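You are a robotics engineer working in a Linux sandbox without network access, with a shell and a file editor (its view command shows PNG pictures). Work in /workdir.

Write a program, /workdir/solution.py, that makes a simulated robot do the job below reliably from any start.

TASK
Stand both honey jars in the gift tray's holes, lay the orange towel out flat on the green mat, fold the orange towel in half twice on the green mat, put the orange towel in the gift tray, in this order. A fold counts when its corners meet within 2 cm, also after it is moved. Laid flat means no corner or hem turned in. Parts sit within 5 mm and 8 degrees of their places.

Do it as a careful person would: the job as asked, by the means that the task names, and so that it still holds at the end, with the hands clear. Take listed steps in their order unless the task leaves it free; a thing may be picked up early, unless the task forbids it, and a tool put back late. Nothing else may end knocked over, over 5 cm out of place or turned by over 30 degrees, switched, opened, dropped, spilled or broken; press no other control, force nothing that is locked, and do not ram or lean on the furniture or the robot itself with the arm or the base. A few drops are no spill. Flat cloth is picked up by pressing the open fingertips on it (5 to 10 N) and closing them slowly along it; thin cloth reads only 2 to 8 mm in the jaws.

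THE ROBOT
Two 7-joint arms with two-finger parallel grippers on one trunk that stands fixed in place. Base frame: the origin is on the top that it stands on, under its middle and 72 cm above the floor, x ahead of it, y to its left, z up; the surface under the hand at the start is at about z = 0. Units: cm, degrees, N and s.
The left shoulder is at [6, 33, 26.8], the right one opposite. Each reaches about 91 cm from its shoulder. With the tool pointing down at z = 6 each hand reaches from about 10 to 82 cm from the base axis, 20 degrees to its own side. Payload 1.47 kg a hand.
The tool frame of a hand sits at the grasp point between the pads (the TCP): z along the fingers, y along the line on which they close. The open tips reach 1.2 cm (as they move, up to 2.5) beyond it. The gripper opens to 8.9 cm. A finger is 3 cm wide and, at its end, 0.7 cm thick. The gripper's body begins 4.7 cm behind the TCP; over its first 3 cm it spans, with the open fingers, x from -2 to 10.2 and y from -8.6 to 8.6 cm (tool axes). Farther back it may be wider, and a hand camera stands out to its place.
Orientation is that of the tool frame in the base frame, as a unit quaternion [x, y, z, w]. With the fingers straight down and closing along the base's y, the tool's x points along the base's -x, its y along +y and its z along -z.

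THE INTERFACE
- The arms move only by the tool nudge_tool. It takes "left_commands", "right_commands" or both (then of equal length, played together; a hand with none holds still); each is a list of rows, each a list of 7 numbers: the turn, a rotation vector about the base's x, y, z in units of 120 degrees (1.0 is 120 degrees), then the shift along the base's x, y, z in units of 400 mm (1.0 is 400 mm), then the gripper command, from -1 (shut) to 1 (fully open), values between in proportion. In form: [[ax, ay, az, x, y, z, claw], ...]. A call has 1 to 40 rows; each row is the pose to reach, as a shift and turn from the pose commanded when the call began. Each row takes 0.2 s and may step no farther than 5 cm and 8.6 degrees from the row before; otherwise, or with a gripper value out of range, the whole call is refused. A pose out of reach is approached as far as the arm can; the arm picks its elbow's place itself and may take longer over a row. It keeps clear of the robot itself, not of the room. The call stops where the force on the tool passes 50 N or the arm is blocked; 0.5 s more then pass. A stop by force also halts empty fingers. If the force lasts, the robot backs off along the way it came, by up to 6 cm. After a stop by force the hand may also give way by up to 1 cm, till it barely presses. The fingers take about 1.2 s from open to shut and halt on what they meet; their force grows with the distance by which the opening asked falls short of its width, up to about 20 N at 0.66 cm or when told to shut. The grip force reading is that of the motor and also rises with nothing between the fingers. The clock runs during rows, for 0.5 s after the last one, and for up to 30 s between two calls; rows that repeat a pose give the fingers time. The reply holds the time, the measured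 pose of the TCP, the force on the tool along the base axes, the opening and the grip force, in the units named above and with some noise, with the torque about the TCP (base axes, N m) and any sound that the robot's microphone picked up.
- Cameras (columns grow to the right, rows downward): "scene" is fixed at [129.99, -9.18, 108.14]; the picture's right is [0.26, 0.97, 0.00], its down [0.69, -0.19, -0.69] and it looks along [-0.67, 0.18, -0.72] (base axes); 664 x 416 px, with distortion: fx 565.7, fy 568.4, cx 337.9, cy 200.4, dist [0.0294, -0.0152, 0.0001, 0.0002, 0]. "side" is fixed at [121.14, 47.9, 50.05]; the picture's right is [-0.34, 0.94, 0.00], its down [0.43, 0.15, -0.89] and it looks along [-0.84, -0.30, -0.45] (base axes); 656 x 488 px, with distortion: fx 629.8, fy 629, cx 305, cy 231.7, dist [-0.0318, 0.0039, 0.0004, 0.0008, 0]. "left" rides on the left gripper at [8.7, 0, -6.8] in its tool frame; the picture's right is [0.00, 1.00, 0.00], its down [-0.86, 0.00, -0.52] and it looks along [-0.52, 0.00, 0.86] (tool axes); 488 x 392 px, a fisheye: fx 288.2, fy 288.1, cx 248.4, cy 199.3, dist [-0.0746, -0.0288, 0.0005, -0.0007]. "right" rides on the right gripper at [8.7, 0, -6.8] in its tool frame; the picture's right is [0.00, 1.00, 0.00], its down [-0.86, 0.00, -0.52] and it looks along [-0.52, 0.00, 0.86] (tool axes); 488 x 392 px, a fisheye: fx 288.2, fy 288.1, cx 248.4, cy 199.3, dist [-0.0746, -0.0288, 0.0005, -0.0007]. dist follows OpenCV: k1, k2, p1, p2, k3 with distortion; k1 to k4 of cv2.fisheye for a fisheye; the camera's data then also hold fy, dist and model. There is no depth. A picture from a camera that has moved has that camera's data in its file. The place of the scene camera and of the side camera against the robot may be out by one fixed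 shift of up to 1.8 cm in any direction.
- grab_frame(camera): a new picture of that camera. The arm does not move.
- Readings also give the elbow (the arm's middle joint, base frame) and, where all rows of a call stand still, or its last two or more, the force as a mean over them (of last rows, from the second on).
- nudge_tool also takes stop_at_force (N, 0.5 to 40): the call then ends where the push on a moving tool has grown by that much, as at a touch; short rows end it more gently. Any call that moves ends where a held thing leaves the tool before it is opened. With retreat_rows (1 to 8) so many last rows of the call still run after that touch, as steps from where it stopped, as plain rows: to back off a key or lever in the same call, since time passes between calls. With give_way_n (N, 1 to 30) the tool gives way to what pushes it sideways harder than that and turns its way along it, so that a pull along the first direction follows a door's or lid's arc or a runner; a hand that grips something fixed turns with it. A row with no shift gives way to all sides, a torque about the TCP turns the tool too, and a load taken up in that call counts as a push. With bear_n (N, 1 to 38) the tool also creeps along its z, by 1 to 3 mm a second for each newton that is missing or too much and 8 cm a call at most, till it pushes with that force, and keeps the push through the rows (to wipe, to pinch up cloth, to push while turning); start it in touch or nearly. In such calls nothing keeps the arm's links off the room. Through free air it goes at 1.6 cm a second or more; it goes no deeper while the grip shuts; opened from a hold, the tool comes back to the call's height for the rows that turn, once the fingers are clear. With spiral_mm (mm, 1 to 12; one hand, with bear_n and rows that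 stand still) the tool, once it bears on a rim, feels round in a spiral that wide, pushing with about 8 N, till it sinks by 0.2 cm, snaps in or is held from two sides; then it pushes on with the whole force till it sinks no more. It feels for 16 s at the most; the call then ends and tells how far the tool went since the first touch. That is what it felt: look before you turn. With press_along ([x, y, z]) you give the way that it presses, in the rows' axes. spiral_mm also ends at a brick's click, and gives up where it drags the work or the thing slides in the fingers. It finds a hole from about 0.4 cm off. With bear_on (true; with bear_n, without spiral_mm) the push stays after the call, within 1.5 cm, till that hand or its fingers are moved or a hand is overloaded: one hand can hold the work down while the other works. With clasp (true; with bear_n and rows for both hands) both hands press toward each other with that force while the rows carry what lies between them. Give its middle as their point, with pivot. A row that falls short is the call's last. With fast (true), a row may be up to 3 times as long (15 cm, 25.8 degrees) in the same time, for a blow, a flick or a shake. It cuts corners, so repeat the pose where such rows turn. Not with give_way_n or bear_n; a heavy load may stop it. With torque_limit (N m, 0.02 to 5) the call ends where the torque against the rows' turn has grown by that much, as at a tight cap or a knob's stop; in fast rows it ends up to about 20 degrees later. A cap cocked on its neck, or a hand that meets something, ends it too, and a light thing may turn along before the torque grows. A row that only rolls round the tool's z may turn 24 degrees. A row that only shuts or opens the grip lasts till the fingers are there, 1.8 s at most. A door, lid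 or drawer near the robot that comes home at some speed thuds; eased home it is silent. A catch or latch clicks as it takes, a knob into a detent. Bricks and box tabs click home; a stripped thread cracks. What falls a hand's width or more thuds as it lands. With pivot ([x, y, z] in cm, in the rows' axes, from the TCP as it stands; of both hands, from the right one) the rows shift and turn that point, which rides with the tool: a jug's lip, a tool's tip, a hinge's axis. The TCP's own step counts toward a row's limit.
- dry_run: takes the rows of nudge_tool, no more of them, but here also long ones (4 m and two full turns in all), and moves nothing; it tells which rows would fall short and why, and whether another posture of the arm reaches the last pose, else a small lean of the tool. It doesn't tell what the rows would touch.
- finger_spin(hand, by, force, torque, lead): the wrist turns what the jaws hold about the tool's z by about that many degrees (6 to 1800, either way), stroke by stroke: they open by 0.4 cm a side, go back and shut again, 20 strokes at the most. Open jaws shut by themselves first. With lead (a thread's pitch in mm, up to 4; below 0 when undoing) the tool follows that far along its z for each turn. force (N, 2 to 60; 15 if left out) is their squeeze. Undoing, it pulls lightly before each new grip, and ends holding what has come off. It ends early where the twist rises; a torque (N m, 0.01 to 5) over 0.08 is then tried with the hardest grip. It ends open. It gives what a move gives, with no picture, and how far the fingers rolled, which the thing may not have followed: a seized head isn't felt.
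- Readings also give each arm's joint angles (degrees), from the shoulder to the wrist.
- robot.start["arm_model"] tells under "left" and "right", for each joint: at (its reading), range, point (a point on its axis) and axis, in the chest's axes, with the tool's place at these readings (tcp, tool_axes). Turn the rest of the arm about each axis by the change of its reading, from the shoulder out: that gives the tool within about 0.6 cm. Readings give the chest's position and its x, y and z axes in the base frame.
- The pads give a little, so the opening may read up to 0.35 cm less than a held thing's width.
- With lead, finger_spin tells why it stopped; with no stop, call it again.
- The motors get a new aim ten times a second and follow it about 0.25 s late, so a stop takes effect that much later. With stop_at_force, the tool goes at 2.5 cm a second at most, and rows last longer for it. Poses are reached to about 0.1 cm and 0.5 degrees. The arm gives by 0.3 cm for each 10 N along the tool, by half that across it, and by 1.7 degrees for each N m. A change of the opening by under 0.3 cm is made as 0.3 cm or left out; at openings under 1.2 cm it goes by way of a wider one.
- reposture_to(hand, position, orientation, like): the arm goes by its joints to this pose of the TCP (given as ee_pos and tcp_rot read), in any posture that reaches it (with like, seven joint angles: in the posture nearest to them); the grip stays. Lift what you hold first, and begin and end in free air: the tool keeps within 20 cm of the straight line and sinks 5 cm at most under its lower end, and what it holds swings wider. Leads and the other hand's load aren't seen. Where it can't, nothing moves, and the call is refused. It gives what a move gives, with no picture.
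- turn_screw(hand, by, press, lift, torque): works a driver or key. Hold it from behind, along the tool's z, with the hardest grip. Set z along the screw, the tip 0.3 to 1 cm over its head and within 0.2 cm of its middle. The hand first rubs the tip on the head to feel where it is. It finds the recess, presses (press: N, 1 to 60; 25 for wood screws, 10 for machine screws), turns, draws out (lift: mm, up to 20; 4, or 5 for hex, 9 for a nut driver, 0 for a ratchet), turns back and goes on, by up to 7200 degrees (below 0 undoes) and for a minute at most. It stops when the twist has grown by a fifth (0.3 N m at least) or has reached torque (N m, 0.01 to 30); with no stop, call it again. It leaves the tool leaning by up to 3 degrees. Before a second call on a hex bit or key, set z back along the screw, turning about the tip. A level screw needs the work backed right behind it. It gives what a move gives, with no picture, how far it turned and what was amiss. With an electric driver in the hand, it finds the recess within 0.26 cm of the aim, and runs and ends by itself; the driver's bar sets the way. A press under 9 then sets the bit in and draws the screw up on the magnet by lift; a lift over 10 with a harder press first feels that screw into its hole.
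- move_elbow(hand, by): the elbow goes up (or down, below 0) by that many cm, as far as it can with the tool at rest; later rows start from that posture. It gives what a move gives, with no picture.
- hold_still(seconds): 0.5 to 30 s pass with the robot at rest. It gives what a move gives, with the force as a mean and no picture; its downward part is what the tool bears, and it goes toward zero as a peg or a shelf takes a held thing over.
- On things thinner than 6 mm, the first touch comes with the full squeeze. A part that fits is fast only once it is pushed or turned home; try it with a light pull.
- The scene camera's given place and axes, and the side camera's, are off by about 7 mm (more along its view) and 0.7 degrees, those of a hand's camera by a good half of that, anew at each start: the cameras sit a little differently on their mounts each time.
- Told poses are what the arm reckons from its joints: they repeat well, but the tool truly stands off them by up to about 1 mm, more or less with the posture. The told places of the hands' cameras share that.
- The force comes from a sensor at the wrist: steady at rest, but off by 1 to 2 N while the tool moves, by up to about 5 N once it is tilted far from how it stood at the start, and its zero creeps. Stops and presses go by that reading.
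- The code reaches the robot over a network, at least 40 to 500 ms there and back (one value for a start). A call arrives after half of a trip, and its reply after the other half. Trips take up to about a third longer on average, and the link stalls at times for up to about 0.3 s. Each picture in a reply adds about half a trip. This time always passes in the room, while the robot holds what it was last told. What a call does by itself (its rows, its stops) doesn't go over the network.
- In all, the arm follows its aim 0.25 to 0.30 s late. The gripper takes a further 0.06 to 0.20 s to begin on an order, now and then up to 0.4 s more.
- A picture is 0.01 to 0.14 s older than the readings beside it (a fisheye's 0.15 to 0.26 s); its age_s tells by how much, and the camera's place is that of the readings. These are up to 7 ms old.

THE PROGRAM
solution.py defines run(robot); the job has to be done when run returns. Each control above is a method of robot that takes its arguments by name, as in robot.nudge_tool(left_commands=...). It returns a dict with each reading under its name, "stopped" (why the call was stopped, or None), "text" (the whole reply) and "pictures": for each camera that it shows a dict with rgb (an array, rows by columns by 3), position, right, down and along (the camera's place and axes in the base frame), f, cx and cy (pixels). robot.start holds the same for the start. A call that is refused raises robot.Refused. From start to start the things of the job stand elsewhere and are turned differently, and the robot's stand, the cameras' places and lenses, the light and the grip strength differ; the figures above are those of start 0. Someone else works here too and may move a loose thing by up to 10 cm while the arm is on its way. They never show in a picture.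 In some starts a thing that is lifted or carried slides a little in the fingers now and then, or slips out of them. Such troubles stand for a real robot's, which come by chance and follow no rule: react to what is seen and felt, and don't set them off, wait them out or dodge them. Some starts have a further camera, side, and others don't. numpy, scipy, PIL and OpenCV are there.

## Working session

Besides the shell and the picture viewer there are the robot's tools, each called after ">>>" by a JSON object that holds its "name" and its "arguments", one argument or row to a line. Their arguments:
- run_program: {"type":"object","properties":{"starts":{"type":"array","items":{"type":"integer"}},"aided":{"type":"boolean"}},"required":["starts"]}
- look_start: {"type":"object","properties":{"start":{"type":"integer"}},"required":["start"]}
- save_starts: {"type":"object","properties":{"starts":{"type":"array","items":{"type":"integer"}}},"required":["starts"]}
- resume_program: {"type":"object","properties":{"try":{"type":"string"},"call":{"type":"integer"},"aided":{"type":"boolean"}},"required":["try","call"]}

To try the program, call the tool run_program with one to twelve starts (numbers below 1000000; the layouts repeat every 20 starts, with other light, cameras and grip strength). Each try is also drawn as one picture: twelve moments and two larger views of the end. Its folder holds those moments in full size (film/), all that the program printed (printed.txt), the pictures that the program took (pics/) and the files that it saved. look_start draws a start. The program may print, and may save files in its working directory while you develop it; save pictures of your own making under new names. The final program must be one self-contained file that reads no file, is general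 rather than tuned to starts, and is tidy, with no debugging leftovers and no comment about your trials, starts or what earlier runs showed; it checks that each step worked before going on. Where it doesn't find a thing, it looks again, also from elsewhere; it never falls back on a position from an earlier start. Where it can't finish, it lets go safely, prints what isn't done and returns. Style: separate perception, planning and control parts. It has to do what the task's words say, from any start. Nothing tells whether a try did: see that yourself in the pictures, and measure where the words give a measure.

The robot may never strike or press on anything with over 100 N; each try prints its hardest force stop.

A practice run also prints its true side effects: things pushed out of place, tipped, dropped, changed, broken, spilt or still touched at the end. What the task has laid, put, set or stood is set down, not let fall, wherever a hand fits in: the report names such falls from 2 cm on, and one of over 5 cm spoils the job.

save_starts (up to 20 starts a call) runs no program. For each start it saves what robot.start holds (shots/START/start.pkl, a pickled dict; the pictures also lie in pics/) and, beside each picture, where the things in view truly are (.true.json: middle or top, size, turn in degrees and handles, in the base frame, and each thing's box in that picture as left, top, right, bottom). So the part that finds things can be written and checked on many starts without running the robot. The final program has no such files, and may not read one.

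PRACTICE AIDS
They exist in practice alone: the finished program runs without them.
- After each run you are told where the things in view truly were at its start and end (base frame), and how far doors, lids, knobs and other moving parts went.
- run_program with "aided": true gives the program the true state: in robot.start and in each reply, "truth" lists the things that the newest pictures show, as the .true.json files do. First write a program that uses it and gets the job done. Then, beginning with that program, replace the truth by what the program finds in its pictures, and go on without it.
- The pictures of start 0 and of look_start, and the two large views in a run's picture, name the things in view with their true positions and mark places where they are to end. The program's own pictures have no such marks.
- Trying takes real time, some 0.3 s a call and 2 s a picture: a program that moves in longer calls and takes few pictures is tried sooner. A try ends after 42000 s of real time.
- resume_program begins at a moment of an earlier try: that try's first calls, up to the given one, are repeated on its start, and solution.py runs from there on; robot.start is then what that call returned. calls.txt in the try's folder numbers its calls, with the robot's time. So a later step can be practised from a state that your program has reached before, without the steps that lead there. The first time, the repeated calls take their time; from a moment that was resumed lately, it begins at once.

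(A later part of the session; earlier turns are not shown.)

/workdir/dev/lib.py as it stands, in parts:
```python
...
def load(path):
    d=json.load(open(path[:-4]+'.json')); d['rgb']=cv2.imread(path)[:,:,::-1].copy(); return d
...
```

```bash
cd /workdir && cat src/c_planning.py src/d_control.py
```

```text
# ----------------------------------------------------------------- planning

def pose(xy, z, yaw=180., lean=(0., 0.), gap=0.):
    """A hand's pose. At yaw 180 its camera is on the far side; lean is where and how far the fingers point."""
    return np.array([xy[0], xy[1], z, yaw, lean[0], lean[1], gap], float)


def changed(old, xy=None, z=None, yaw=None, lean=None, gap=None, shift=(0., 0., 0.)):
    new = old.copy()
    for part, value in ((slice(0, 2), xy), (2, z), (3, yaw), (slice(4, 6), lean), (6, gap)):
        if value is not None:
            new[part] = value
    new[:3] += shift
    return new


def raised(old, by):
    return changed(old, shift=(0., 0., by))


def orientation(p):
    lean = Rotation.from_rotvec([p[5], -p[4], 0], degrees=True)
    return lean * Rotation.from_euler('z', p[3], degrees=True) * Rotation.from_quat([0, 1, 0, 0])


def nearest_hand(xy):
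    return min(HANDS, key=lambda hand: np.linalg.norm(xy - SHOULDER[hand]))


def easy_yaw(hand, xy):
    """The yaw at which the wrist is in the middle of its range."""
    return bearing(xy - SHOULDER[hand]) + 180.


def lean_to_reach(hand, xy):
    """Close to its shoulder a hand has to point its fingers toward it."""
    inward = SHOULDER[hand] - xy
    return unit(inward) * np.interp(np.linalg.norm(inward), [11., 14., 19.5], [36., 22., 0.])


def fingertips(hand, xy, height=0., yaw=180., gap=0., lean=(0., 0.)):
    """The pose that has the fingertips at that height over xy."""
    p = pose(xy, height, yaw, lean + lean_to_reach(hand, np.asarray(xy)), gap)
    length = np.interp(gap, [4., 5., 6., 7., 8., FULL_GAP], [2.5, 2.4, 2.25, 2., 1.65, 1.2])
    p[:3] -= orientation(p).apply([0, 0, length])
    return raised(p, 1.2 * np.sin(np.radians(np.linalg.norm(p[4:6]))))


def watching(xy, height, yaw=180., pitch=13.):
    """The pose that has the camera at that height over xy; at a pitch of 31 it looks straight down."""
    p = pose(xy, height, yaw, -pitch * heading(yaw), FULL_GAP)
    p[:3] -= orientation(p).apply(CAMERA_IN_TOOL)
    return p


def parked(hand):
    return pose(SHOULDER[hand] * [1, 1.55] + [25, 0], 28., gap=FULL_GAP)


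def way_round(hand, start, goal, height, parts=5):
    """Up to the height, in an arc round the shoulder, and down to the goal."""
    def polar(p):
        out = p[:2] - SHOULDER[hand]
        lean = complex(*p[4:6]) / complex(*heading(p[3]))
        return np.array([np.linalg.norm(out), bearing(out), max(p[2], height), p[3], lean.real, lean.imag])

    way = [changed(start, z=max(start[2], height))]
    for radius, azimuth, z, yaw, ahead, aside in np.linspace(polar(start), polar(goal), parts + 1)[1:]:
        lean = ahead * heading(yaw) + aside * heading(yaw + 90)
        way.append(pose(SHOULDER[hand] + radius * heading(azimuth), z, yaw, lean, goal[6]))
    return way + [goal]


def clearance(grip, jar):
    """The room between the gripper at that pose and a jar that stands at that place."""
    wall = [[*(jar + JAR_RADIUS * heading(angle)), z] for angle in range(0, 360, 20) for z in (4., 6., 8.1)]
    wall = orientation(grip).inv().apply(wall - grip[:3])
    boxes = (([-1.5, -4.6, 0.], [1.5, 4.6, 2.5]), ([-1.5, -6., -2.], [1.5, 6., 0.]),
             ([-2., -8.6, -4.7], [2., 8.6, -2.]), ([-2., -8.6, -12.], [12., 8.6, -4.7]))
    return min(np.linalg.norm(wall - np.clip(wall, low, high), axis=1).min() for low, high in boxes)


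def jar_grips(hand, jar, hole, others):
    """Pairs of poses, for taking the jar and for setting it in the hole, that keep it upright; the best first."""
    def choices(place, z, pitch):
        needed = lean_to_reach(hand, place)
        for off in range(-90, 91, 15):
            yaw = easy_yaw(hand, place) + off
            grip = pose(place, z, yaw, pitch * heading(yaw), JAR_GAP)
            room = min([clearance(grip, other) for other in others] + [2.])
            if room > .4 and grip[4:6] @ unit(needed) >= np.linalg.norm(needed) - 2:
                yield abs(off) / 30 - 2 * room, grip

    pairs = [(pitch / 5 + cost + more, take, put) for pitch in (0., 12., 20., 26., 32.)
             for cost, take in choices(jar, JAR_GRIP, pitch)
             for more, put in choices(hole, JAR_GRIP + TRAY_FLOOR, pitch)]
    return [pair[1:] for pair in sorted(pairs, key=lambda pair: pair[0])]


def distance_to_way(way, xy):
    points = np.concatenate([np.linspace(a[:2], b[:2], 8) for a, b in zip(way, way[1:])])
    return np.linalg.norm(points - xy, axis=1).min()


def both_hands(middle, span, height, line=-90., yaw=180., lean=(0., 0.), gap=0.):
    """Poses for both hands, span apart; line is the bearing from the left fingertips to the right ones."""
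    half = heading(line) * span / 2
    return {hand: fingertips(hand, middle + side * half, height, yaw, gap, lean) for hand, side in zip(HANDS, (-1, 1))}


def in_turn(*stations):
    """Joins poses for several hands into a way for each."""
    return {hand: [station[hand] for station in stations] for hand in stations[0]}


def laying_down(start, end, hanging, roll=0.):
    """Places, heights and leans that trail hanging cloth from start toward end, down a slope of 45 degrees."""
    length = np.linalg.norm(end - start)
    along = unit(end - start)
    for height in np.linspace(hanging + 2., .8, 9):
        done = min((hanging + 2. - height) / (hanging + 1.2) * max(length, hanging), length)
        yield start + along * done, height, -along * roll * (1 - (height - .8) / (hanging + 1.2)) ** 1.5


def spreading_place(mat):
    """Where the towel is to lie flat: on the mat, as far from the robot's feet as that allows."""
    far = min(mat.middle[0] + mat.size[0] / 2 - 1., 56.5)
    near = max(far - TOWEL_WIDTH, SHOULDER['left'][0] + FOOT_RADIUS)
    side = mat.middle[1] - mat.size[1] / 2 + (1.8 if near > 18 else 0.)
    return Rectangle(np.array([near + TOWEL_WIDTH / 2, side + TOWEL_LENGTH / 2]), 0.,
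                     np.array([TOWEL_WIDTH, TOWEL_LENGTH]))


# ------------------------------------------------------------------ control

class Arms:
    """Moves the two hands along straight lines between poses and keeps the newest readings."""

    def __init__(self, robot):
        self.robot = robot
        self.readings = dict(robot.start)
        self.aim = {}
        for hand in HANDS:
            self.aim[hand] = pose((0, 0), 0, gap=FULL_GAP)
            self.adopt_measured(hand)

    def at(self, hand):
        return np.array(self.readings[hand + '_ee_pos'], float)

    def turned(self, hand):
        return Rotation.from_quat(self.readings[hand + '_tcp_rot'])

    def tips(self, hand):
        return self.at(hand) + self.turned(hand).apply([0, 0, 2.5])

    def span(self):
        return np.linalg.norm(self.tips('left') - self.tips('right'))

    def width(self, hand):
        return self.readings[hand + '_grip_width']

    def call(self, control, **arguments):
        try:
            reply = getattr(self.robot, control)(**arguments)
        except self.robot.Refused as refusal:
            raise Setback(f'{control} was refused: {refusal}')
        self.readings.update(reply)
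        return reply

    def adopt_measured(self, hand):
        fingers = self.turned(hand).apply([0, 0, 1])
        lean = unit(fingers[:2]) * np.degrees(np.arccos(np.clip(-fingers[2], -1, 1)))
        upright = Rotation.from_rotvec([-lean[1], lean[0], 0], degrees=True) * self.turned(hand)
        yaw = nearest_turn(bearing(upright.apply([-1, 0, 0])), self.aim[hand][3], 360.)
        self.aim[hand] = pose(self.at(hand), self.at(hand)[2], yaw, lean, self.aim[hand][6])

    def commands(self, paths):
        rows = {}
        for hand, poses in paths.items():
            back = self.turned(hand).inv()
            rows[hand + '_commands'] = [
                [*((orientation(p) * back).as_rotvec(degrees=True) / 120).tolist(),
                 *((p[:3] - self.at(hand)) / 40).tolist(),
                 float(np.clip(2 * p[6] / FULL_GAP - 1, -1, 1))] for p in poses]
        return rows

    def interpolate(self, ways, step, turn):
        """Cuts the ways, lists of poses of equal length for each hand, into rows that keep in step."""
        paths = {hand: [] for hand in ways}
        last = {hand: changed(self.aim[hand], xy=self.at(hand)[:2], z=self.at(hand)[2]) for hand in ways}
        for stops in zip(*ways.values()):
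            stops = dict(zip(ways, stops))
            legs = [stops[hand] - last[hand] for hand in ways]
            count = int(np.ceil(max(max(np.linalg.norm(d[:3]) / step, (abs(d[3]) + np.linalg.norm(d[4:6])) / turn, 1)
                                    for d in legs)))
            for hand, d in zip(ways, legs):
                paths[hand] += [last[hand] + d * k / count for k in range(1, count + 1)]
            last = stops
        return paths

    def follow(self, ways, step=4.5, turn=7., **options):
        """Moves through the ways and returns why the move was stopped, or None."""
        paths = self.interpolate(ways, step, turn)
        count = len(next(iter(paths.values())))
        for first in range(0, count, 40):
            part = {hand: poses[first:first + 40] for hand, poses in paths.items()}
            stopped = self.call('nudge_tool', **self.commands(part), **options)['stopped']
            for hand, poses in part.items():
                self.aim[hand] = poses[-1].copy()
            if stopped or 'bear_n' in options or any(self.is_off(hand) for hand in part):
                for hand in part:
                    self.adopt_measured(hand)
                return stopped or (None if 'bear_n' in options else 'fell short')
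        return None

    def is_off(self, hand):
        twist = (orientation(self.aim[hand]) * self.turned(hand).inv()).magnitude()
        return np.linalg.norm(self.aim[hand][:3] - self.at(hand)) > 1.5 or np.degrees(twist) > 3

    def can_follow(self, ways):
        return 'fall short' not in self.robot.dry_run(**self.commands(self.interpolate(ways, 60., 60.)))['text']

    def reposture(self, hand, goal):
        """Goes to the pose with the elbow straight up and the wrist in the middle of its range."""
        azimuth = bearing(goal[:2] - SHOULDER[hand])
        like = [-azimuth, -15., 0., 110., 0., 75., goal[3] - azimuth - 180.]
        self.call('reposture_to', hand=hand, position=goal[:3].tolist(),
                  orientation=orientation(goal).as_quat().tolist(), like=like)
        self.aim[hand] = changed(goal, gap=self.aim[hand][6])


class Hands(Arms):
    """What the hands can do with jars and cloth. A skill that doesn't work raises Setback."""

    def move(self, ways, **options):
        stopped = self.follow(ways, **options)
        if stopped:
            raise Setback(stopped)

    def travel(self, goals, height=16.):
        """Takes empty hands to their goals over everything that stands on the table."""
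        for _ in range(3):
            stopped = self.follow({hand: way_round(hand, self.aim[hand], goal, height) + [goal]
                                   for hand, goal in goals.items()})
            if not stopped:
                return
        raise Setback(stopped)

    def picture(self, hand, goal, **others):
        self.travel({hand: goal, **others})
        return self.call('grab_frame', camera=hand)['pictures'][hand]

    def set_gap(self, hands, gap):
        self.follow({hand: [changed(self.aim[hand], gap=gap)] * 2 for hand in hands})

    def lower(self, hand, goal, force):
        """Goes to the goal unless the hand touches something first, and tells whether it did."""
        return self.follow({hand: [goal]}, step=.5, stop_at_force=force) is not None

    def let_go(self, hands, gap=4.):
        self.set_gap(hands, gap)
        up = {hand: [raised(self.aim[hand], 6.)] for hand in hands}
        if self.follow(up):
            self.follow(up)

    def take_jar(self, hand, grip):
        self.move({hand: [changed(grip, z=JAR_HEIGHT + 4.)]})
        if self.lower(hand, grip, 5.):
            raise Setback('the fingers met something beside the jar')
        self.set_gap([hand], 0.)
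        if abs(self.width(hand) - 2 * JAR_RADIUS) > .5:
            raise Setback('the jar is not in the fingers')

    def seat_jar(self, hand, seated):
        """Lowers the held jar into a hole, feeling for it if the jar lands on the rim."""
        self.lower(hand, raised(seated, -.6), 4.)
        for spiral in (5., 10.):
            if self.at(hand)[2] > seated[2] + 1.:
                self.follow({hand: [self.aim[hand]] * 3}, bear_n=8., spiral_mm=spiral, press_along=[0, 0, -1])
        if self.at(hand)[2] > seated[2] + 1.:
            raise Setback('the jar did not go into the hole')

    def pinch(self, grips, gathered=1.3, rise=0., least=ONE_LAYER, force=7.):
        """Presses the open fingertips on the cloth, gathers a ridge between them and shuts on it."""
        self.travel({hand: raised(grip, 5.) for hand, grip in grips.items()}, 12.)
        self.move({hand: [raised(grip, .45)] for hand, grip in grips.items()}, step=2.)
        self.gather(grips, gathered, rise, least, force)

    def gather(self, hands, gathered, rise=0., least=ONE_LAYER, force=7.):
        self.follow({hand: [changed(self.aim[hand], gap=gap) for gap in np.linspace(self.aim[hand][6], gathered, 6)]
                     for hand in hands}, bear_n=force)
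        self.follow({hand: [changed(raised(self.aim[hand], rise), gap=0.)] * 2 for hand in hands})
        self.move({hand: [raised(self.aim[hand], 2.)] * 2 for hand in hands}, step=1.)
        self.check_held(hands, least)

    def check_held(self, hands, least=ONE_LAYER):
        if any(self.width(hand) < least for hand in hands):
            raise Setback('the towel is not in the fingers')

    def put_back(self, hands):
        self.follow({hand: [changed(self.aim[hand], z=3.1)] for hand in hands}, step=1., stop_at_force=4.)
        self.let_go(hands)

    def carry(self, ways, step=3.):
        self.move(ways, step=step)
        self.check_held(ways)

    def stretch(self, middle, height, widest):
        """Draws the hands apart till the cloth between them is taut, and returns their distance."""
        if not self.follow(in_turn(both_hands(middle, widest, height)), step=.5, stop_at_force=2.5):
            raise Setback('the towel did not come taut')
        self.check_held(HANDS)
        return self.span() - .5
```

```bash
cd /workdir && cat src/e_job.py; cat dev/trace.py; cat dev/s.py; cat dev/build.sh
```

```text
# ------------------------------------------------------------------ the job

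class Job:
    def __init__(self, robot):
        self.hands = Hands(robot)
        self.mounts = {hand: np.zeros(6) for hand in HANDS}
        self.mat = self.tray = None

    # Looking

    def look(self, hand, goal, **others):
        return View(self.hands.picture(hand, goal, **others), self.mounts[hand])

    def search(self, what, lookouts, find):
        """Looks from one place after another till find makes the thing out."""
        for xy, height in lookouts:
            hand = nearest_hand(np.array(xy))
            other = HANDS[hand == 'left']
            found = find(self.look(hand, watching(xy, height), **{other: parked(other)}))
            if found is not None:
                return found
        raise Setback(f'{what} is nowhere to be seen')

    def survey(self):
        """Finds the mat, and by its straight sides how the hand cameras truly sit."""
        self.hands.reposture('right', pose((35, -30), 30))
        self.hands.reposture('left', pose((38, 22), 32))
        mat = self.search('the mat', [((40, 12), 46), ((40, -20), 46), ((40, 40), 46)], rough_mat)
        over = np.array([max(mat.middle[0], 32.), mat.middle[1]])
        pictures = [('left', self.hands.picture('left', watching(over, height, yaw, 31.), right=parked('right')))
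                    for height, yaw in ((44, 100), (46, 180), (38, 260))]
        mat = Rectangle.around(np.concatenate([mat_points(View(picture)) for _, picture in pictures]))
        pictures += [('right', self.hands.picture('right', watching(over - [0, 8], 42, yaw, 25.), left=parked('left')))
                     for yaw in (200, 265)]
        self.mat, self.mounts = fit_mat(pictures, mat)

    def beside_mat(self, x, y):
        return np.array([max(self.mat.middle[0] + x, 30.), self.mat.middle[1] + y])

    def locate_tray(self):
        lookouts = [(self.beside_mat(x, y), 44) for x, y in ((4, 37), (12, 30), (-4, 42), (4, -37))]
        self.tray = self.search('the tray', lookouts, find_tray)

    def loose_jars(self):
        def find(view):
            lids = find_lids(view, view.origin[:2], 32.)
            return [lid for lid in lids if self.tray.outside(lid) > 0 and clear_of_robot(lid) > 0] or None

        lookouts = [(self.beside_mat(x, y), 40) for x, y in ((2, 14), (12, 5), (-8, 5), (0, -15), (0, 40))]
        return self.search('a jar', lookouts, find)

    def silhouette(self, xy, height=46., hand='left', **others):
        return Silhouette(self.look(hand, watching(xy, height), **others), self.mat)

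    # The jars

    def stand_jars(self):
        self.locate_tray()
        hand = nearest_hand(self.tray.middle)
        holes = sorted(HOLES, key=lambda hole: np.linalg.norm(self.tray.place(*hole) - SHOULDER[hand]))
        if np.linalg.norm(lean_to_reach(hand, self.tray.place(*holes[0]))) < 5:
            holes.reverse()
        for count, hole in enumerate(holes):
            self.fill_hole(hand, hole, holes[:count])

    def fill_hole(self, hand, hole, filled):
        for _ in range(6):
            place = self.tray.place(*hole)
            view = self.look(hand, fingertips(hand, place, 17., easy_yaw(hand, place), FULL_GAP))
            if any(np.linalg.norm(lid - place) < 1. for lid in find_lids(view, place, 5., JAR_HEIGHT + TRAY_FLOOR)):
                return
            try:
                place = find_hole(view, place)
                if place is None:
                    raise Setback('the hole is not where it was')
                self.move_jar(hand, place, [self.tray.place(*other) for other in filled])
            except Setback as setback:
                self.recover(setback)
                self.locate_tray()
        raise Setback('a jar does not stand in its hole')

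    def move_jar(self, hand, hole, seated):
        jars = sorted(self.loose_jars(), key=lambda jar: np.linalg.norm(jar - hole))
        others = jars[1:] + seated
        for take, put in jar_grips(hand, jars[0], hole, others)[:12]:
            if self.hands.can_follow({hand: way_round(hand, self.hands.aim[hand], take, 16.)
                                      + way_round(hand, take, put, 16.)}):
                break
        else:
            raise Setback('the jar is out of reach')
        view = self.look(hand, changed(take, z=19., gap=FULL_GAP))
        lids = [lid for lid in find_lids(view, jars[0], 6.) if np.linalg.norm(lid - jars[0]) < 2.]
        if not lids:
            raise Setback('the jar is not where it was')
        take = changed(take, xy=lids[0])
        self.hands.take_jar(hand, take)
        take, put = changed(take, gap=0.), changed(put, gap=0.)
        way = way_round(hand, take, raised(put, 4.), JAR_GRIP + TRAY_RIM + 1.5)
        if any(distance_to_way(way, other) < 8.2 for other in others):
            way = way_round(hand, take, raised(put, 4.), JAR_GRIP + JAR_HEIGHT + 2.)
        self.hands.carry({hand: way})
        try:
            self.hands.seat_jar(hand, put)
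        except Setback:
            self.hands.carry({hand: way_round(hand, self.hands.aim[hand], raised(take, 2.), way[0][2])})
            raise
        self.hands.let_go([hand], JAR_GAP - .3)

    # Spreading the towel

    def insist(self, hands, pinch):
        """Calls pinch, with the number of the try, till it doesn't fail."""
        for count in range(2):
            try:
                return pinch(count)
            except Setback:
                self.hands.put_back([hand for hand in hands if self.hands.at(hand)[2] < 8.] or hands)
        return pinch(2)

    def take_tip(self, hand, over, direction, **others):
        """Pinches the corner that sticks out farthest in that direction."""
        def pinch(count):
            tip, inward = self.silhouette(over, 36., hand, **others).tip(direction)
            gap = 4.2 + count
            at = tip + (gap / 2 + .2) * inward
            yaw = nearest_turn(bearing(inward) + 90, (easy_yaw(hand, at) + 180) / 2)
            self.hands.pinch({hand: fingertips(hand, at, 0., yaw, gap)})

        self.insist([hand], pinch)

    def trail_out(self):
        """Takes the heap anywhere and trails it over the mat, so that a corner comes to lie alone."""
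        lookouts = [(self.beside_mat(x, y), 44) for x, y in ((5, -22), (5, 5), (15, -35), (-5, -40))]
        heap = self.search('the towel', lookouts, lambda view: find_heap(view, self.mat, self.tray))
        grip = fingertips('right', heap, .3, 180., 7.)
        self.hands.travel({'left': parked('left'), 'right': raised(grip, 7.)})
        self.hands.lower('right', grip, 4.)
        self.hands.gather(['right'], 2., force=5.)
        x, y = np.clip(self.mat.middle[0], 33., 40.), self.mat.middle[1]
        top = pose((x, y - 33), 42.)
        self.hands.carry({'right': [raised(self.hands.aim['right'], 20.), top, top, top, pose((x, y - 31), 39.),
                                    pose((x, y + 9), 21.), pose((x, y + 16), 4.)]})
        self.hands.let_go(['right'], 6.)
        return x, y - 10.

    def take_long_hem(self):
        """From any heap to both hands holding the ends of a long hem; returns their distance."""
        hands, y = self.hands, self.mat.middle[1]
        self.take_tip('left', self.trail_out(), heading(-90), right=parked('right'))
        top = fingertips('left', (35., -2.), 53., lean=25. * heading(-50))
        hands.carry({'left': [raised(hands.aim['left'], 20.), top, top, top, raised(top, -2.),
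                              pose((35, 32), 37.), pose((35, 37), 29.)]})
        self.take_tip('right', (36., 8.), heading(-90))

        peaks = min(self.mat.middle[0] + self.mat.size[0] / 2 - 5., 50.)
        start = np.array([peaks + 1., y - 4.])
        hands.carry(in_turn(both_hands(start, 30., 30.)))
        span = hands.stretch(start, 30., 55.)
        if span < TOWEL_WIDTH + 3:
            raise Setback('the hands do not hold opposite corners')
        self.lay(start, np.array([25., y - 4.]), span, 24.)
        hands.let_go(['right'])
        self.take_tip('right', (peaks - 4., y - 12.), heading(-25))

        start = np.array([28., y - 1.])
        hands.carry(in_turn(both_hands(start, 26., 34.)))
        span = hands.stretch(start, 34., 45.)
        if span < TOWEL_WIDTH - 2:
            raise Setback('the hands do not hold a long hem')
        return span

    def lay(self, start, end, span, hanging, line=-90., yaw=180., roll=0.):
        stations = [both_hands(xy, span, height, line, yaw, lean)
                    for xy, height, lean in laying_down(start, end, hanging, roll)]
        self.hands.carry(in_turn(stations[0], stations[0]))
        self.hands.carry(in_turn(*stations[1:]), step=2.5)

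    def take_hem(self, over, side):
        """Pinches both corners of the hem on that side, -1 for the near one, and returns their distance."""
        def pinch(count):
            cloth = self.silhouette(over, right=parked('right'))
            left, right = (cloth.tip(unit([side, y]))[0] for y in (1, -1))
            length, line, gap = np.linalg.norm(left - right), bearing(right - left), 4.4 + count / 2
            if not TOWEL_LENGTH - 7 < length < TOWEL_LENGTH + 2:
                raise Setback('no long hem lies clear')
            middle = (left + right) / 2 - side * 1.1 * heading(line + 90)
            self.hands.pinch(both_hands(middle, length - gap - .8, 0., line, line + 270., gap=gap))

        self.insist(HANDS, pinch)
        return self.hands.span()

    def spread(self):
        """Lays the towel flat and returns its rectangle."""
        place, hands = spreading_place(self.mat), self.hands
        y, roomy = place.middle[1], self.mat.middle[1] - 1.
        near = max(place.middle[0] - TOWEL_WIDTH / 2, 19.)
        farthest = min(self.mat.middle[0] + self.mat.size[0] / 2 - 1., 58.)
        span = self.take_long_hem()
        for _ in range(3):
            self.lay(np.array([26., roomy]), np.array([farthest, roomy]), span, TOWEL_WIDTH)
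            hands.let_go(HANDS)
            span = self.take_hem((38., roomy), -1)
            hands.carry(in_turn(both_hands(np.array([34., y]), span, 18.)))
            self.lay(np.array([near + TOWEL_WIDTH + 2., y]), np.array([near + 1.1, y]), span, TOWEL_WIDTH)
            hands.let_go(HANDS)
            cloth = self.silhouette(place.middle + [2, 0], right=parked('right'))
            sheet = cloth.rectangle(place.size)
            if sheet.middle[0] - sheet.size[0] / 2 > place.middle[0] - TOWEL_WIDTH / 2 + 2.5:
                self.slide(sheet, place)
                cloth = self.silhouette(place.middle + [2, 0], right=parked('right'))
                sheet = cloth.rectangle(place.size)
            if cloth.flaw(sheet) < 2.5 and np.abs(sheet.size - place.size).max() < 2.:
                return sheet
            span = self.take_hem(place.middle + [2, 0], 1)
            hands.carry(in_turn(both_hands(np.array([36., y]), span, 18.)))
        raise Setback('the towel does not lie flat')

    def slide(self, sheet, place):
        """Presses shut fingers on the flat towel and slides it to its place."""
        spots = {'left': (-TOWEL_WIDTH / 2 + 3., 10.), 'right': (-TOWEL_WIDTH / 2 + 3., -16.)}
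        sheet = Rectangle(sheet.place((TOWEL_WIDTH - sheet.size[0]) / 2, 0.), sheet.turn, place.size)
        self.hands.travel({hand: fingertips(hand, sheet.place(*spot), 4.) for hand, spot in spots.items()}, 10.)
        self.hands.move({hand: [fingertips(hand, sheet.place(*spot), .5)] for hand, spot in spots.items()}, step=2.)
        self.hands.follow({hand: [self.hands.aim[hand], fingertips(hand, place.place(*spot), .3)]
                           for hand, spot in spots.items()}, step=.6, bear_n=4.)
        self.hands.move({hand: [raised(self.hands.aim[hand], 6.)] for hand in HANDS})

    # Folding and packing

    def fold_once(self, sheet):
        """Lifts the towel by the ends of its middle line, turns it a quarter and lays it down doubled."""
        hands, span = self.hands, sheet.size[0] - 2.4
        hands.pinch(both_hands(sheet.middle, span, 0., sheet.turn, 180. + sheet.turn, gap=4.))
        crease = np.array([min(self.mat.middle[0] + self.mat.size[0] / 2 - 1.3, 50.), self.mat.middle[1] - 8.])
        start, hanging = crease - [TOWEL_LENGTH / 2 + 1., 0.], TOWEL_LENGTH / 2
        hands.carry(in_turn(*[both_hands(sheet.middle + (start - sheet.middle) * part, span, hanging + 2.,
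                                         sheet.turn * (1 - part) - 90. * part, 180. + sheet.turn * (1 - part) - 90. * part)
                              for part in np.linspace(0, 1, 7)]))
        self.lay(start, crease, span, hanging, -90., 90., 30.)
        hands.let_go(HANDS, 3.)
        cloth = self.silhouette(crease - [9., 0.], 36., right=parked('right'))
        return cloth.rectangle(np.array([TOWEL_LENGTH / 2, TOWEL_WIDTH]))

    def fold_again(self, sheet):
        hands, span = self.hands, sheet.size[0] - 2.6
        hands.pinch(both_hands(sheet.middle, span, 0., sheet.turn, 180. + sheet.turn, gap=7.8), 2., .4, .3, 5.)
        hands.carry(in_turn(both_hands(sheet.middle, span, TOWEL_WIDTH / 2 + 2., sheet.turn, 180. + sheet.turn)))
        crease = sheet.middle + [0., 8.]
        self.lay(crease - [0., TOWEL_WIDTH / 2 + 2.], crease, span, TOWEL_WIDTH / 2, 0., 180., 30.)
        hands.let_go(HANDS, 3.)
        cloth = self.silhouette(sheet.middle + [2., 0.], 30., right=parked('right'))
        return cloth.rectangle(np.array([TOWEL_LENGTH / 2, TOWEL_WIDTH / 2]))

    def pack(self, packet):
        """Takes the folded towel by the middle of its spine and lays it in the tray."""
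        hands, hanging = self.hands, TOWEL_WIDTH / 2
        self.locate_tray()
        hands.pinch({'left': fingertips('left', packet.place(0., packet.size[1] / 2 - 1.5), 0., 180. + packet.turn, 6.)},
                    2.5, .3, .3, 5.)
        yaw = nearest_turn(self.tray.turn, 180.)
        middle, along = self.tray.place(*COMPARTMENT), heading(yaw - 90.)
        way = [fingertips('left', xy, height + TRAY_FLOOR + .5, yaw, 0., lean) for xy, height, lean
               in laying_down(middle - along * (hanging / 2 + .5), middle + along * (hanging / 2 - 1.), hanging, 15.)]
        hands.carry({'left': way_round('left', hands.aim['left'], way[0], hanging + TRAY_RIM + 5.)}, step=2.5)
        hands.carry({'left': way}, step=2.)
        hands.let_go(['left'], 3.5)
        self.look('left', watching(middle, 30.))

    def recover(self, setback):
        """Sets down what the hands hold and opens them."""
        hands = self.hands
        holding = [hand for hand in HANDS if hands.aim[hand][6] < 1. and hands.width(hand) > .05]
        if holding:
            hands.follow({hand: [fingertips(hand, hands.at(hand)[:2], 1., hands.aim[hand][3])
                                 if hands.width(hand) < 3 else changed(hands.aim[hand], z=2.)] for hand in holding},
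                         step=1., stop_at_force=4.)
        for hand in HANDS:
            hands.let_go([hand], max(hands.width(hand) + 1.5, 4.) if hands.width(hand) < 7 else FULL_GAP)


def run(robot):
    job = Job(robot)
    job.survey()
    job.stand_jars()
    for _ in range(2):
        try:
            job.pack(job.fold_again(job.fold_once(job.spread())))
            break
        except Setback as setback:
            job.recover(setback)
    job.hands.travel({hand: parked(hand) for hand in HANDS})


# ---- development tracing
import functools, os, time, traceback
LOG=open('log.txt','w'); DEPTH=[0]; CUR={}
np.set_printoptions(precision=1,suppress=True,linewidth=250)
def log(*a): print('%6.1f'%CUR['A'].readings['time'],' '*DEPTH[0],*a,file=LOG,flush=True)
def things():
    T=CUR['A'].readings.get('truth') or []
    return T['things'] if isinstance(T,dict) else T
def tw():
    t=[t for t in things() if 'towel' in t['name']]
    return t[0] if t else None
def tws():
    t=tw()
    if not t: return ''
    c=np.array(t['own_corners']); d=lambda i,j:round(float(np.linalg.norm(c[i]-c[j])),1)
    return 'C%s o%.2f top%.1f d%s'%(str(c.tolist()).replace(' ',''),t['lies_open'],t['top_z'],str([d(0,1),d(1,2),d(2,3),d(3,0),d(0,2),d(1,3)]).replace(' ',''))
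def hs():
    L=CUR['A'].readings
    return ' '.join('%s%s w%.2f'%(h[0],str(np.round(L[h+'_ee_pos'],1).tolist()).replace(' ',''),L[h+'_grip_width']) for h in HANDS)
def fmt(r):
    if isinstance(r,Rectangle): return 'R(%s %.1f %s)'%(r.middle,r.turn,r.size)
    if isinstance(r,(float,np.floating)): return '%.2f'%r
    if isinstance(r,(tuple,list)): return ' '.join(fmt(x) for x in r)
    if isinstance(r,np.ndarray): return str(r)
    return '' if r is None or not isinstance(r,(str,int,bool)) else str(r)
def trace(cls,name,state=True):
    f=getattr(cls,name)
    @functools.wraps(f)
    def g(*a,**k):
        DEPTH[0]+=1
        try: r=f(*a,**k)
        except Setback as e:
            DEPTH[0]-=1
            if not getattr(e,'told',0): log('!!',name,str(e)[:200],hs(),tws()); e.told=1
            raise
        DEPTH[0]-=1
        log(name,fmt(r),*((hs(),tws()) if state else ()))
        return r
    setattr(cls,name,g)
_init=Arms.__init__
def init(s,robot): CUR['A']=s; CUR['n']=0; _init(s,robot)
Arms.__init__=init
_follow=Arms.follow
def follow(s,ways,*a,**k):
    r=_follow(s,ways,*a,**k)
    if r and 'stop_at_force' not in k: log('   stop:',r[:110],hs(),'goal',*[w[-1] for w in ways.values()],*[np.round(s.readings[h+'_joint angles']).astype(int) for h in ways])
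    return r
Arms.follow=follow
for n in ('gather','stretch','let_go','take_jar','seat_jar'): trace(Hands,n)
for n in ('tip','rectangle','flaw'): trace(Silhouette,n,False)
for n in ('survey','locate_tray','loose_jars','fill_hole','move_jar','take_long_hem','trail_out','take_hem'): trace(Job,n,False)
for n in ('spread','slide','fold_once','fold_again','pack','recover'): trace(Job,n)
_run=run
def run(robot):
    try: _run(robot)
    except Exception: traceback.print_exc(file=LOG); LOG.flush(); raise
    log('END',hs(),tws(),'cpu',round(time.process_time()))
"""compact digest of the logs of a run: s.py 031 [start...]"""
import re,sys,glob,json,numpy as np
fs=sorted(glob.glob(f'/workdir/runs/{sys.argv[1]}_start*/log.txt'),key=lambda f:int(f.split('start')[-1].split('/')[0]))
def num(x): return ('%.1f'%x)
for f in fs:
    s=f.split('start')[-1].split('/')[0]
    if sys.argv[2:] and s not in sys.argv[2:]: continue
    out=[]; last=None; jars=False
    for l in open(f):
        w=l.split()
        if len(w)<2: continue
        m=re.search(r'C(\[\[.*?\]\]) o([\d.]+) top([\d.]+)',l); C=np.array(json.loads(m.group(1))) if m else None
        H={h:(np.array(json.loads(p)),float(x)) for h,p,x in re.findall(r'([lr])(\[[-\d.,]+\]) w(-?[\d.]+)',l)}
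        k=w[1]
        if k=='note': out.append(' '.join(w[2:]))
        if k=='tip' and last is not None:
            tip=np.array(re.findall(r'-?\d+\.?\d*',l.split('tip')[1])[:2],float); out.append('t%.0f'%np.linalg.norm(last[:,:2]-tip,axis=1).min())
        if k=='gather': out.append('w'+'/'.join('%d'%(100*h[1]+.5) for h in H.values() if h[0][2]<7.5 and h[1]<3))
        if k=='stretch': out.append('S%.0f'%float(w[2]))
        if k=='flaw': out.append('flaw'+w[2])
        if k=='rectangle': r=[float(x) for x in re.findall(r'-?\d+\.?\d*',l.split('rectangle')[1])]; out.append('R%.1fx%.1f'%(r[3],r[4]))
        if k=='!!': out.append('!!'+w[2]+':'+' '.join(l.split(w[2],1)[1].split(' l[')[0].split()[-6:])+'@'+w[0].split('.')[0])
        if k=='slide': out.append('slid')
        if k in('spread','fold_once','fold_again','pack','END') and C is not None:
            d=lambda i,j:np.linalg.norm(C[i]-C[j])
            if k=='spread': out.append('\n     FLAT o%s top%s d%s'%(m.group(2),m.group(3),','.join(num(d(i,(i+1)%4)) for i in range(4))))
            elif k=='fold_once': out.append('F1 %s,%s'%(num(d(1,2)),num(d(0,3))))
            else: out.append({'fold_again':'F2','pack':'PACK','END':'END@'+w[0].split('.')[0]}[k]+' %s'%num(max(d(i,j) for i in range(4) for j in range(4))))
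        if 'Error' in l or 'Setback:' in l: out.append(l.strip()[:150])
        if C is not None: last=C
    print(s+':',*out)
#!/bin/bash
# usage: build.sh [dev files...]
cd /workdir; cat src/[a-e]_*.py "$@" > solution.py; python3 -m pyflakes solution.py 2>/dev/null; python3 -c "import solution"
```

```bash
cd /workdir && ls runs/031_start11 && cut -c1-230 runs/031_start11/log.txt | head -30; echo; cat runs/031_start11/printed.txt | tail -5 | cut -c1-200; sed -n 1,60p runs/031_start11/calls.txt | cut -c1-100 | tr '\n' ';' | cut -c1-2500
```

```text
calls.txt
film
film.png
log.txt
pics
printed.txt
solution.py
  37.0  survey 
  42.9  locate_tray 
  51.9    loose_jars [38.8 32.5] [34.3 24.1]
  61.3    take_jar  l[38.8,32.5,6.3] w5.15 r[31.0,-51.2,28.0] w8.88 C[[33.7,-26.2,0.6],[35.3,-17.8,0.1],[56.4,-11.7,0.7],[40.2,-21.2,5.6]] o0.20 top5.6 d[8.6,22.0,19.4,9.6,26.9,8.1]
 101.1    !! seat_jar the jar did not go into the hole l[25.8,59.2,11.3] w5.08 r[31.0,-51.2,28.0] w8.88 C[[33.7,-26.2,0.6],[35.3,-17.8,0.1],[56.4,-11.7,0.7],[40.2,-21.2,5.6]] o0.20 top5.6 d[8.6,22.0,19.4,9.6,26.9,8.1]
 109.4    let_go  l[38.6,31.9,14.2] w6.65 r[31.0,-51.2,28.0] w8.88 C[[33.7,-26.2,0.6],[35.3,-17.8,0.1],[56.4,-11.7,0.7],[40.2,-21.2,5.6]] o0.20 top5.6 d[8.6,22.0,19.4,9.6,26.9,8.1]
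 111.7    let_go  l[38.7,31.9,14.2] w6.65 r[31.0,-51.0,33.9] w8.88 C[[33.7,-26.2,0.6],[35.3,-17.8,0.1],[56.4,-11.7,0.7],[40.2,-21.2,5.6]] o0.20 top5.6 d[8.6,22.0,19.4,9.6,26.9,8.1]
 111.7   recover  l[38.7,31.9,14.2] w6.65 r[31.0,-51.0,33.9] w8.88 C[[33.7,-26.2,0.6],[35.3,-17.8,0.1],[56.4,-11.7,0.7],[40.2,-21.2,5.6]] o0.20 top5.6 d[8.6,22.0,19.4,9.6,26.9,8.1]
 115.0   locate_tray 
 123.2    loose_jars [34.2 24.1]
 132.3    take_jar  l[34.3,24.0,6.4] w5.12 r[31.0,-51.2,28.0] w8.88 C[[33.7,-26.2,0.6],[35.3,-17.8,0.1],[56.4,-11.7,0.7],[40.2,-21.2,5.6]] o0.20 top5.6 d[8.6,22.0,19.4,9.6,26.9,8.1]
 138.4    seat_jar  l[24.7,45.8,6.9] w5.12 r[31.0,-51.1,28.0] w8.88 C[[33.7,-26.2,0.6],[35.3,-17.8,0.1],[56.4,-11.7,0.7],[40.2,-21.2,5.6]] o0.20 top5.6 d[8.6,22.0,19.4,9.6,26.9,8.1]
 141.1    let_go  l[24.7,45.8,12.9] w6.67 r[31.0,-51.2,28.0] w8.88 C[[33.7,-26.2,0.6],[35.3,-17.8,0.1],[56.4,-11.7,0.7],[40.2,-21.2,5.6]] o0.20 top5.6 d[8.6,22.0,19.4,9.6,26.9,8.1]
 141.1   move_jar 
 143.5  fill_hole 
 158.2    loose_jars [26.5 27.3] [ 37.1 -17.2]
 162.9   !! move_jar the jar is not where it was l[26.5,27.4,18.9] w8.88 r[30.9,-51.2,28.1] w8.88 C[[33.7,-26.2,0.6],[35.3,-17.8,0.1],[56.4,-11.7,0.7],[40.2,-21.2,5.6]] o0.20 top5.6 d[8.6,22.0,19.4,9.6,26.9,8.1]
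 165.5    let_go  l[26.4,27.4,25.1] w8.88 r[30.9,-51.2,28.1] w8.88 C[[33.7,-26.2,0.6],[35.3,-17.8,0.1],[56.4,-11.7,0.7],[40.2,-21.2,5.6]] o0.20 top5.6 d[8.6,22.0,19.4,9.6,26.9,8.1]
 167.8    let_go  l[26.4,27.4,25.0] w8.88 r[31.0,-51.2,34.0] w8.88 C[[33.7,-26.2,0.6],[35.3,-17.8,0.1],[56.4,-11.7,0.7],[40.2,-21.2,5.6]] o0.20 top5.6 d[8.6,22.0,19.4,9.6,26.9,8.1]
 167.8   recover  l[26.4,27.4,25.0] w8.88 r[31.0,-51.2,34.0] w8.88 C[[33.7,-26.2,0.6],[35.3,-17.8,0.1],[56.4,-11.7,0.7],[40.2,-21.2,5.6]] o0.20 top5.6 d[8.6,22.0,19.4,9.6,26.9,8.1]
 171.2   locate_tray 
 186.7    loose_jars [26.4 27.4] [ 37.1 -17.3]
 191.3   !! move_jar the jar is not where it was l[26.5,27.4,19.0] w8.88 r[31.0,-51.2,28.0] w8.88 C[[33.7,-26.2,0.6],[35.3,-17.8,0.1],[56.4,-11.7,0.7],[40.2,-21.2,5.6]] o0.20 top5.6 d[8.6,22.0,19.4,9.6,26.9,8.1]
 194.0    let_go  l[26.3,27.5,25.0] w8.88 r[31.0,-51.2,28.0] w8.88 C[[33.7,-26.2,0.6],[35.3,-17.8,0.1],[56.4,-11.7,0.7],[40.2,-21.2,5.6]] o0.20 top5.6 d[8.6,22.0,19.4,9.6,26.9,8.1]
 196.3    let_go  l[26.3,27.5,25.0] w8.88 r[30.9,-51.2,34.0] w8.88 C[[33.7,-26.2,0.6],[35.3,-17.8,0.1],[56.4,-11.7,0.7],[40.2,-21.2,5.6]] o0.20 top5.6 d[8.6,22.0,19.4,9.6,26.9,8.1]
 196.3   recover  l[26.3,27.5,25.0] w8.88 r[30.9,-51.2,34.0] w8.88 C[[33.7,-26.2,0.6],[35.3,-17.8,0.1],[56.4,-11.7,0.7],[40.2,-21.2,5.6]] o0.20 top5.6 d[8.6,22.0,19.4,9.6,26.9,8.1]
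 199.6   locate_tray 
 215.1    loose_jars [26.4 27.4] [ 37.1 -17.3]
 219.7   !! move_jar the jar is not where it was l[26.4,27.3,19.0] w8.88 r[30.9,-51.2,28.0] w8.88 C[[33.7,-26.2,0.6],[35.3,-17.8,0.1],[56.4,-11.7,0.7],[40.2,-21.2,5.6]] o0.20 top5.6 d[8.6,22.0,19.4,9.6,26.9,8.1]
 222.4    let_go  l[26.5,27.4,25.0] w8.88 r[30.9,-51.2,28.0] w8.88 C[[33.7,-26.2,0.6],[35.3,-17.8,0.1],[56.4,-11.7,0.7],[40.2,-21.2,5.6]] o0.20 top5.6 d[8.6,22.0,19.4,9.6,26.9,8.1]

    try: r=f(*a,**k)
           ~^^^^^^^^
  File "solution.py", line 735, in fill_hole
    raise Setback('a jar does not stand in its hole')
<run_path>.Setback: a jar does not stand in its hole
1 3.4 s reposture_to;2 7.0 s reposture_to;3 9.6 s nudge_tool;4 9.8 s grab_frame;5 15.3 s nudge_tool;6 15.5 s grab_frame;7 20.9 s nudge_tool;8 21.2 s grab_frame;9 26.6 s nudge_tool;10 26.8 s grab_frame;11 32.3 s nudge_tool;12 32.5 s grab_frame;13 37.0 s nudge_tool;14 37.2 s grab_frame;15 42.9 s nudge_tool;16 43.1 s grab_frame;17 47.8 s nudge_tool;18 48.0 s grab_frame;19 51.9 s nudge_tool;20 52.1 s grab_frame;21 52.8 s dry_run;22 55.1 s nudge_tool;23 55.3 s grab_frame;24 56.6 s nudge_tool;25 59.5 s nudge_tool;26 61.3 s nudge_tool;27 65.7 s nudge_tool;28 66.8 s nudge_tool;29 84.2 s nudge_tool;30 101.1 s nudge_tool;31 105.4 s nudge_tool;32 106.7 s nudge_tool;33 108.2 s nudge_tool;34 109.4 s nudge_tool;35 110.5 s nudge_tool;36 111.7 s nudge_tool;37 115.0 s nudge_tool;38 115.2 s grab_frame;39 119.5 s nudge_tool;40 119.7 s grab_frame;41 123.2 s nudge_tool;42 123.4 s grab_frame;43 123.8 s dry_run;44 126.2 s nudge_tool;45 126.4 s grab_frame;46 127.7 s nudge_tool;47 130.6 s nudge_tool;48 132.3 s nudge_tool;49 135.7 s nudge_tool;50 138.4 s nudge_tool;51 140.0 s nudge_tool;52 141.1 s nudge_tool;53 143.5 s nudge_tool;54 143.7 s grab_frame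;55 147.2 s nudge_tool;56 147.4 s grab_frame;57 149.9 s nudge_tool;58 150.1 s grab_frame;59 152.7 s nudge_tool;60 152.9 s grab_frame;
```

```bash
cd /workdir && awk '{print $1,$2}' runs/031_start7/log.txt | tr '\n' ';'; echo; python3 - <<'E'
import json,glob
f=sorted(glob.glob('/workdir/shots/0/**/*.true.json',recursive=True))
print(f)
print(json.dumps(json.load(open(f[0])))[:2500])
E
```

```text
35.6 survey;41.4 locate_tray;53.4 loose_jars;63.4 !!;65.6 let_go;67.8 let_go;67.8 recover;71.1 locate_tray;83.0 loose_jars;93.0 take_jar;101.2 seat_jar;103.8 let_go;103.8 move_jar;106.2 fill_hole;113.3 loose_jars;126.3 take_jar;134.4 seat_jar;137.0 let_go;137.0 move_jar;139.3 fill_hole;157.9 gather;168.8 let_go;168.8 trail_out;175.1 tip;190.4 gather;203.5 tip;214.4 gather;222.4 stretch;230.3 let_go;232.9 tip;249.6 gather;256.4 stretch;256.4 take_long_hem;264.7 let_go;269.2 tip;269.2 tip;286.6 gather;286.6 take_hem;298.9 let_go;303.5 rectangle;313.5 slide;318.0 rectangle;318.0 flaw;318.0 spread;335.3 gather;349.3 let_go;355.8 rectangle;355.8 fold_once;370.7 gather;380.4 stop:;381.4 stop:;381.4 let_go;382.5 stop:;384.1 stop:;385.1 stop:;385.1 !!;387.2 stop:;388.1 stop:;388.1 let_go;390.3 stop:;391.4 stop:;391.4 let_go;391.4 recover;392.5 stop:;393.5 stop:;394.6 stop:;394.6 !!;396.7 stop:;397.6 stop:;397.6 let_go;399.9 stop:;400.9 stop:;400.9 let_go;400.9 recover;401.8 stop:;402.7 stop:;403.6 stop:;Traceback (most;File "solution.py",;try: _run(robot);~~~~^^^^^^^ ;File "solution.py",;job.hands.travel({hand: parked(hand);~~~~~~~~~~~~~~~~^^^^^^^^^^^^^^^^^^^^^^^^^^^^^^^^^^^^^^^^ ;File "solution.py",;raise Setback(stopped);<run_path>.Setback: fell;
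['/workdir/shots/0/pics/000_left.true.json', '/workdir/shots/0/pics/000_right.true.json', '/workdir/shots/0/pics/000_scene.true.json', '/workdir/shots/0/pics/000_side.true.json']
{"time_s": 0.0, "things": [{"name": "little honey jar", "centre": [42.1, 20.3, 3.8], "size": [5.2, 5.2, 7.6], "yaw": 66.0, "tilt": 0, "foot_top_z": [0.0, 7.6], "box": [95, 95, 162, 162]}, {"name": "little honey jar", "centre": [42.7, 30.6, 3.8], "size": [5.2, 5.2, 7.6], "yaw": 115.0, "tilt": 0, "foot_top_z": [0.0, 7.6], "box": [193, 96, 248, 163]}, {"name": "orange towel", "centre": [49.5, -22.0, 2.1], "corners": [[42.9, -31.1, 3.9], [61.4, -16.7, 0.7], [53.9, -10.2, 2.0], [38.7, -31.2, 0.6]], "top_z": 5.6, "own_corners": [[38.7, -31.2, 0.6], [40.2, -22.8, 0.1], [61.4, -16.7, 0.7], [45.2, -26.2, 5.6]], "lies_open": 0.2, "box": [-30, 121, 25, 237]}, {"name": "green mat", "top": [40.0, 10.5, 0.0], "size": [51.0, 46.0], "yaw": 90.0}, {"name": "gift tray", "top": [47.5, 48.0, 0.5], "size": [20.4, 27.5], "yaw": 90.0}, {"name": "gift tray", "centre": [44.0, 48.0, 1.8], "size": [22.0, 36.0, 3.6], "yaw": 90.0, "tilt": 0, "foot_top_z": [0.0, 3.6], "box": [267, -24, 486, 264]}]}
```

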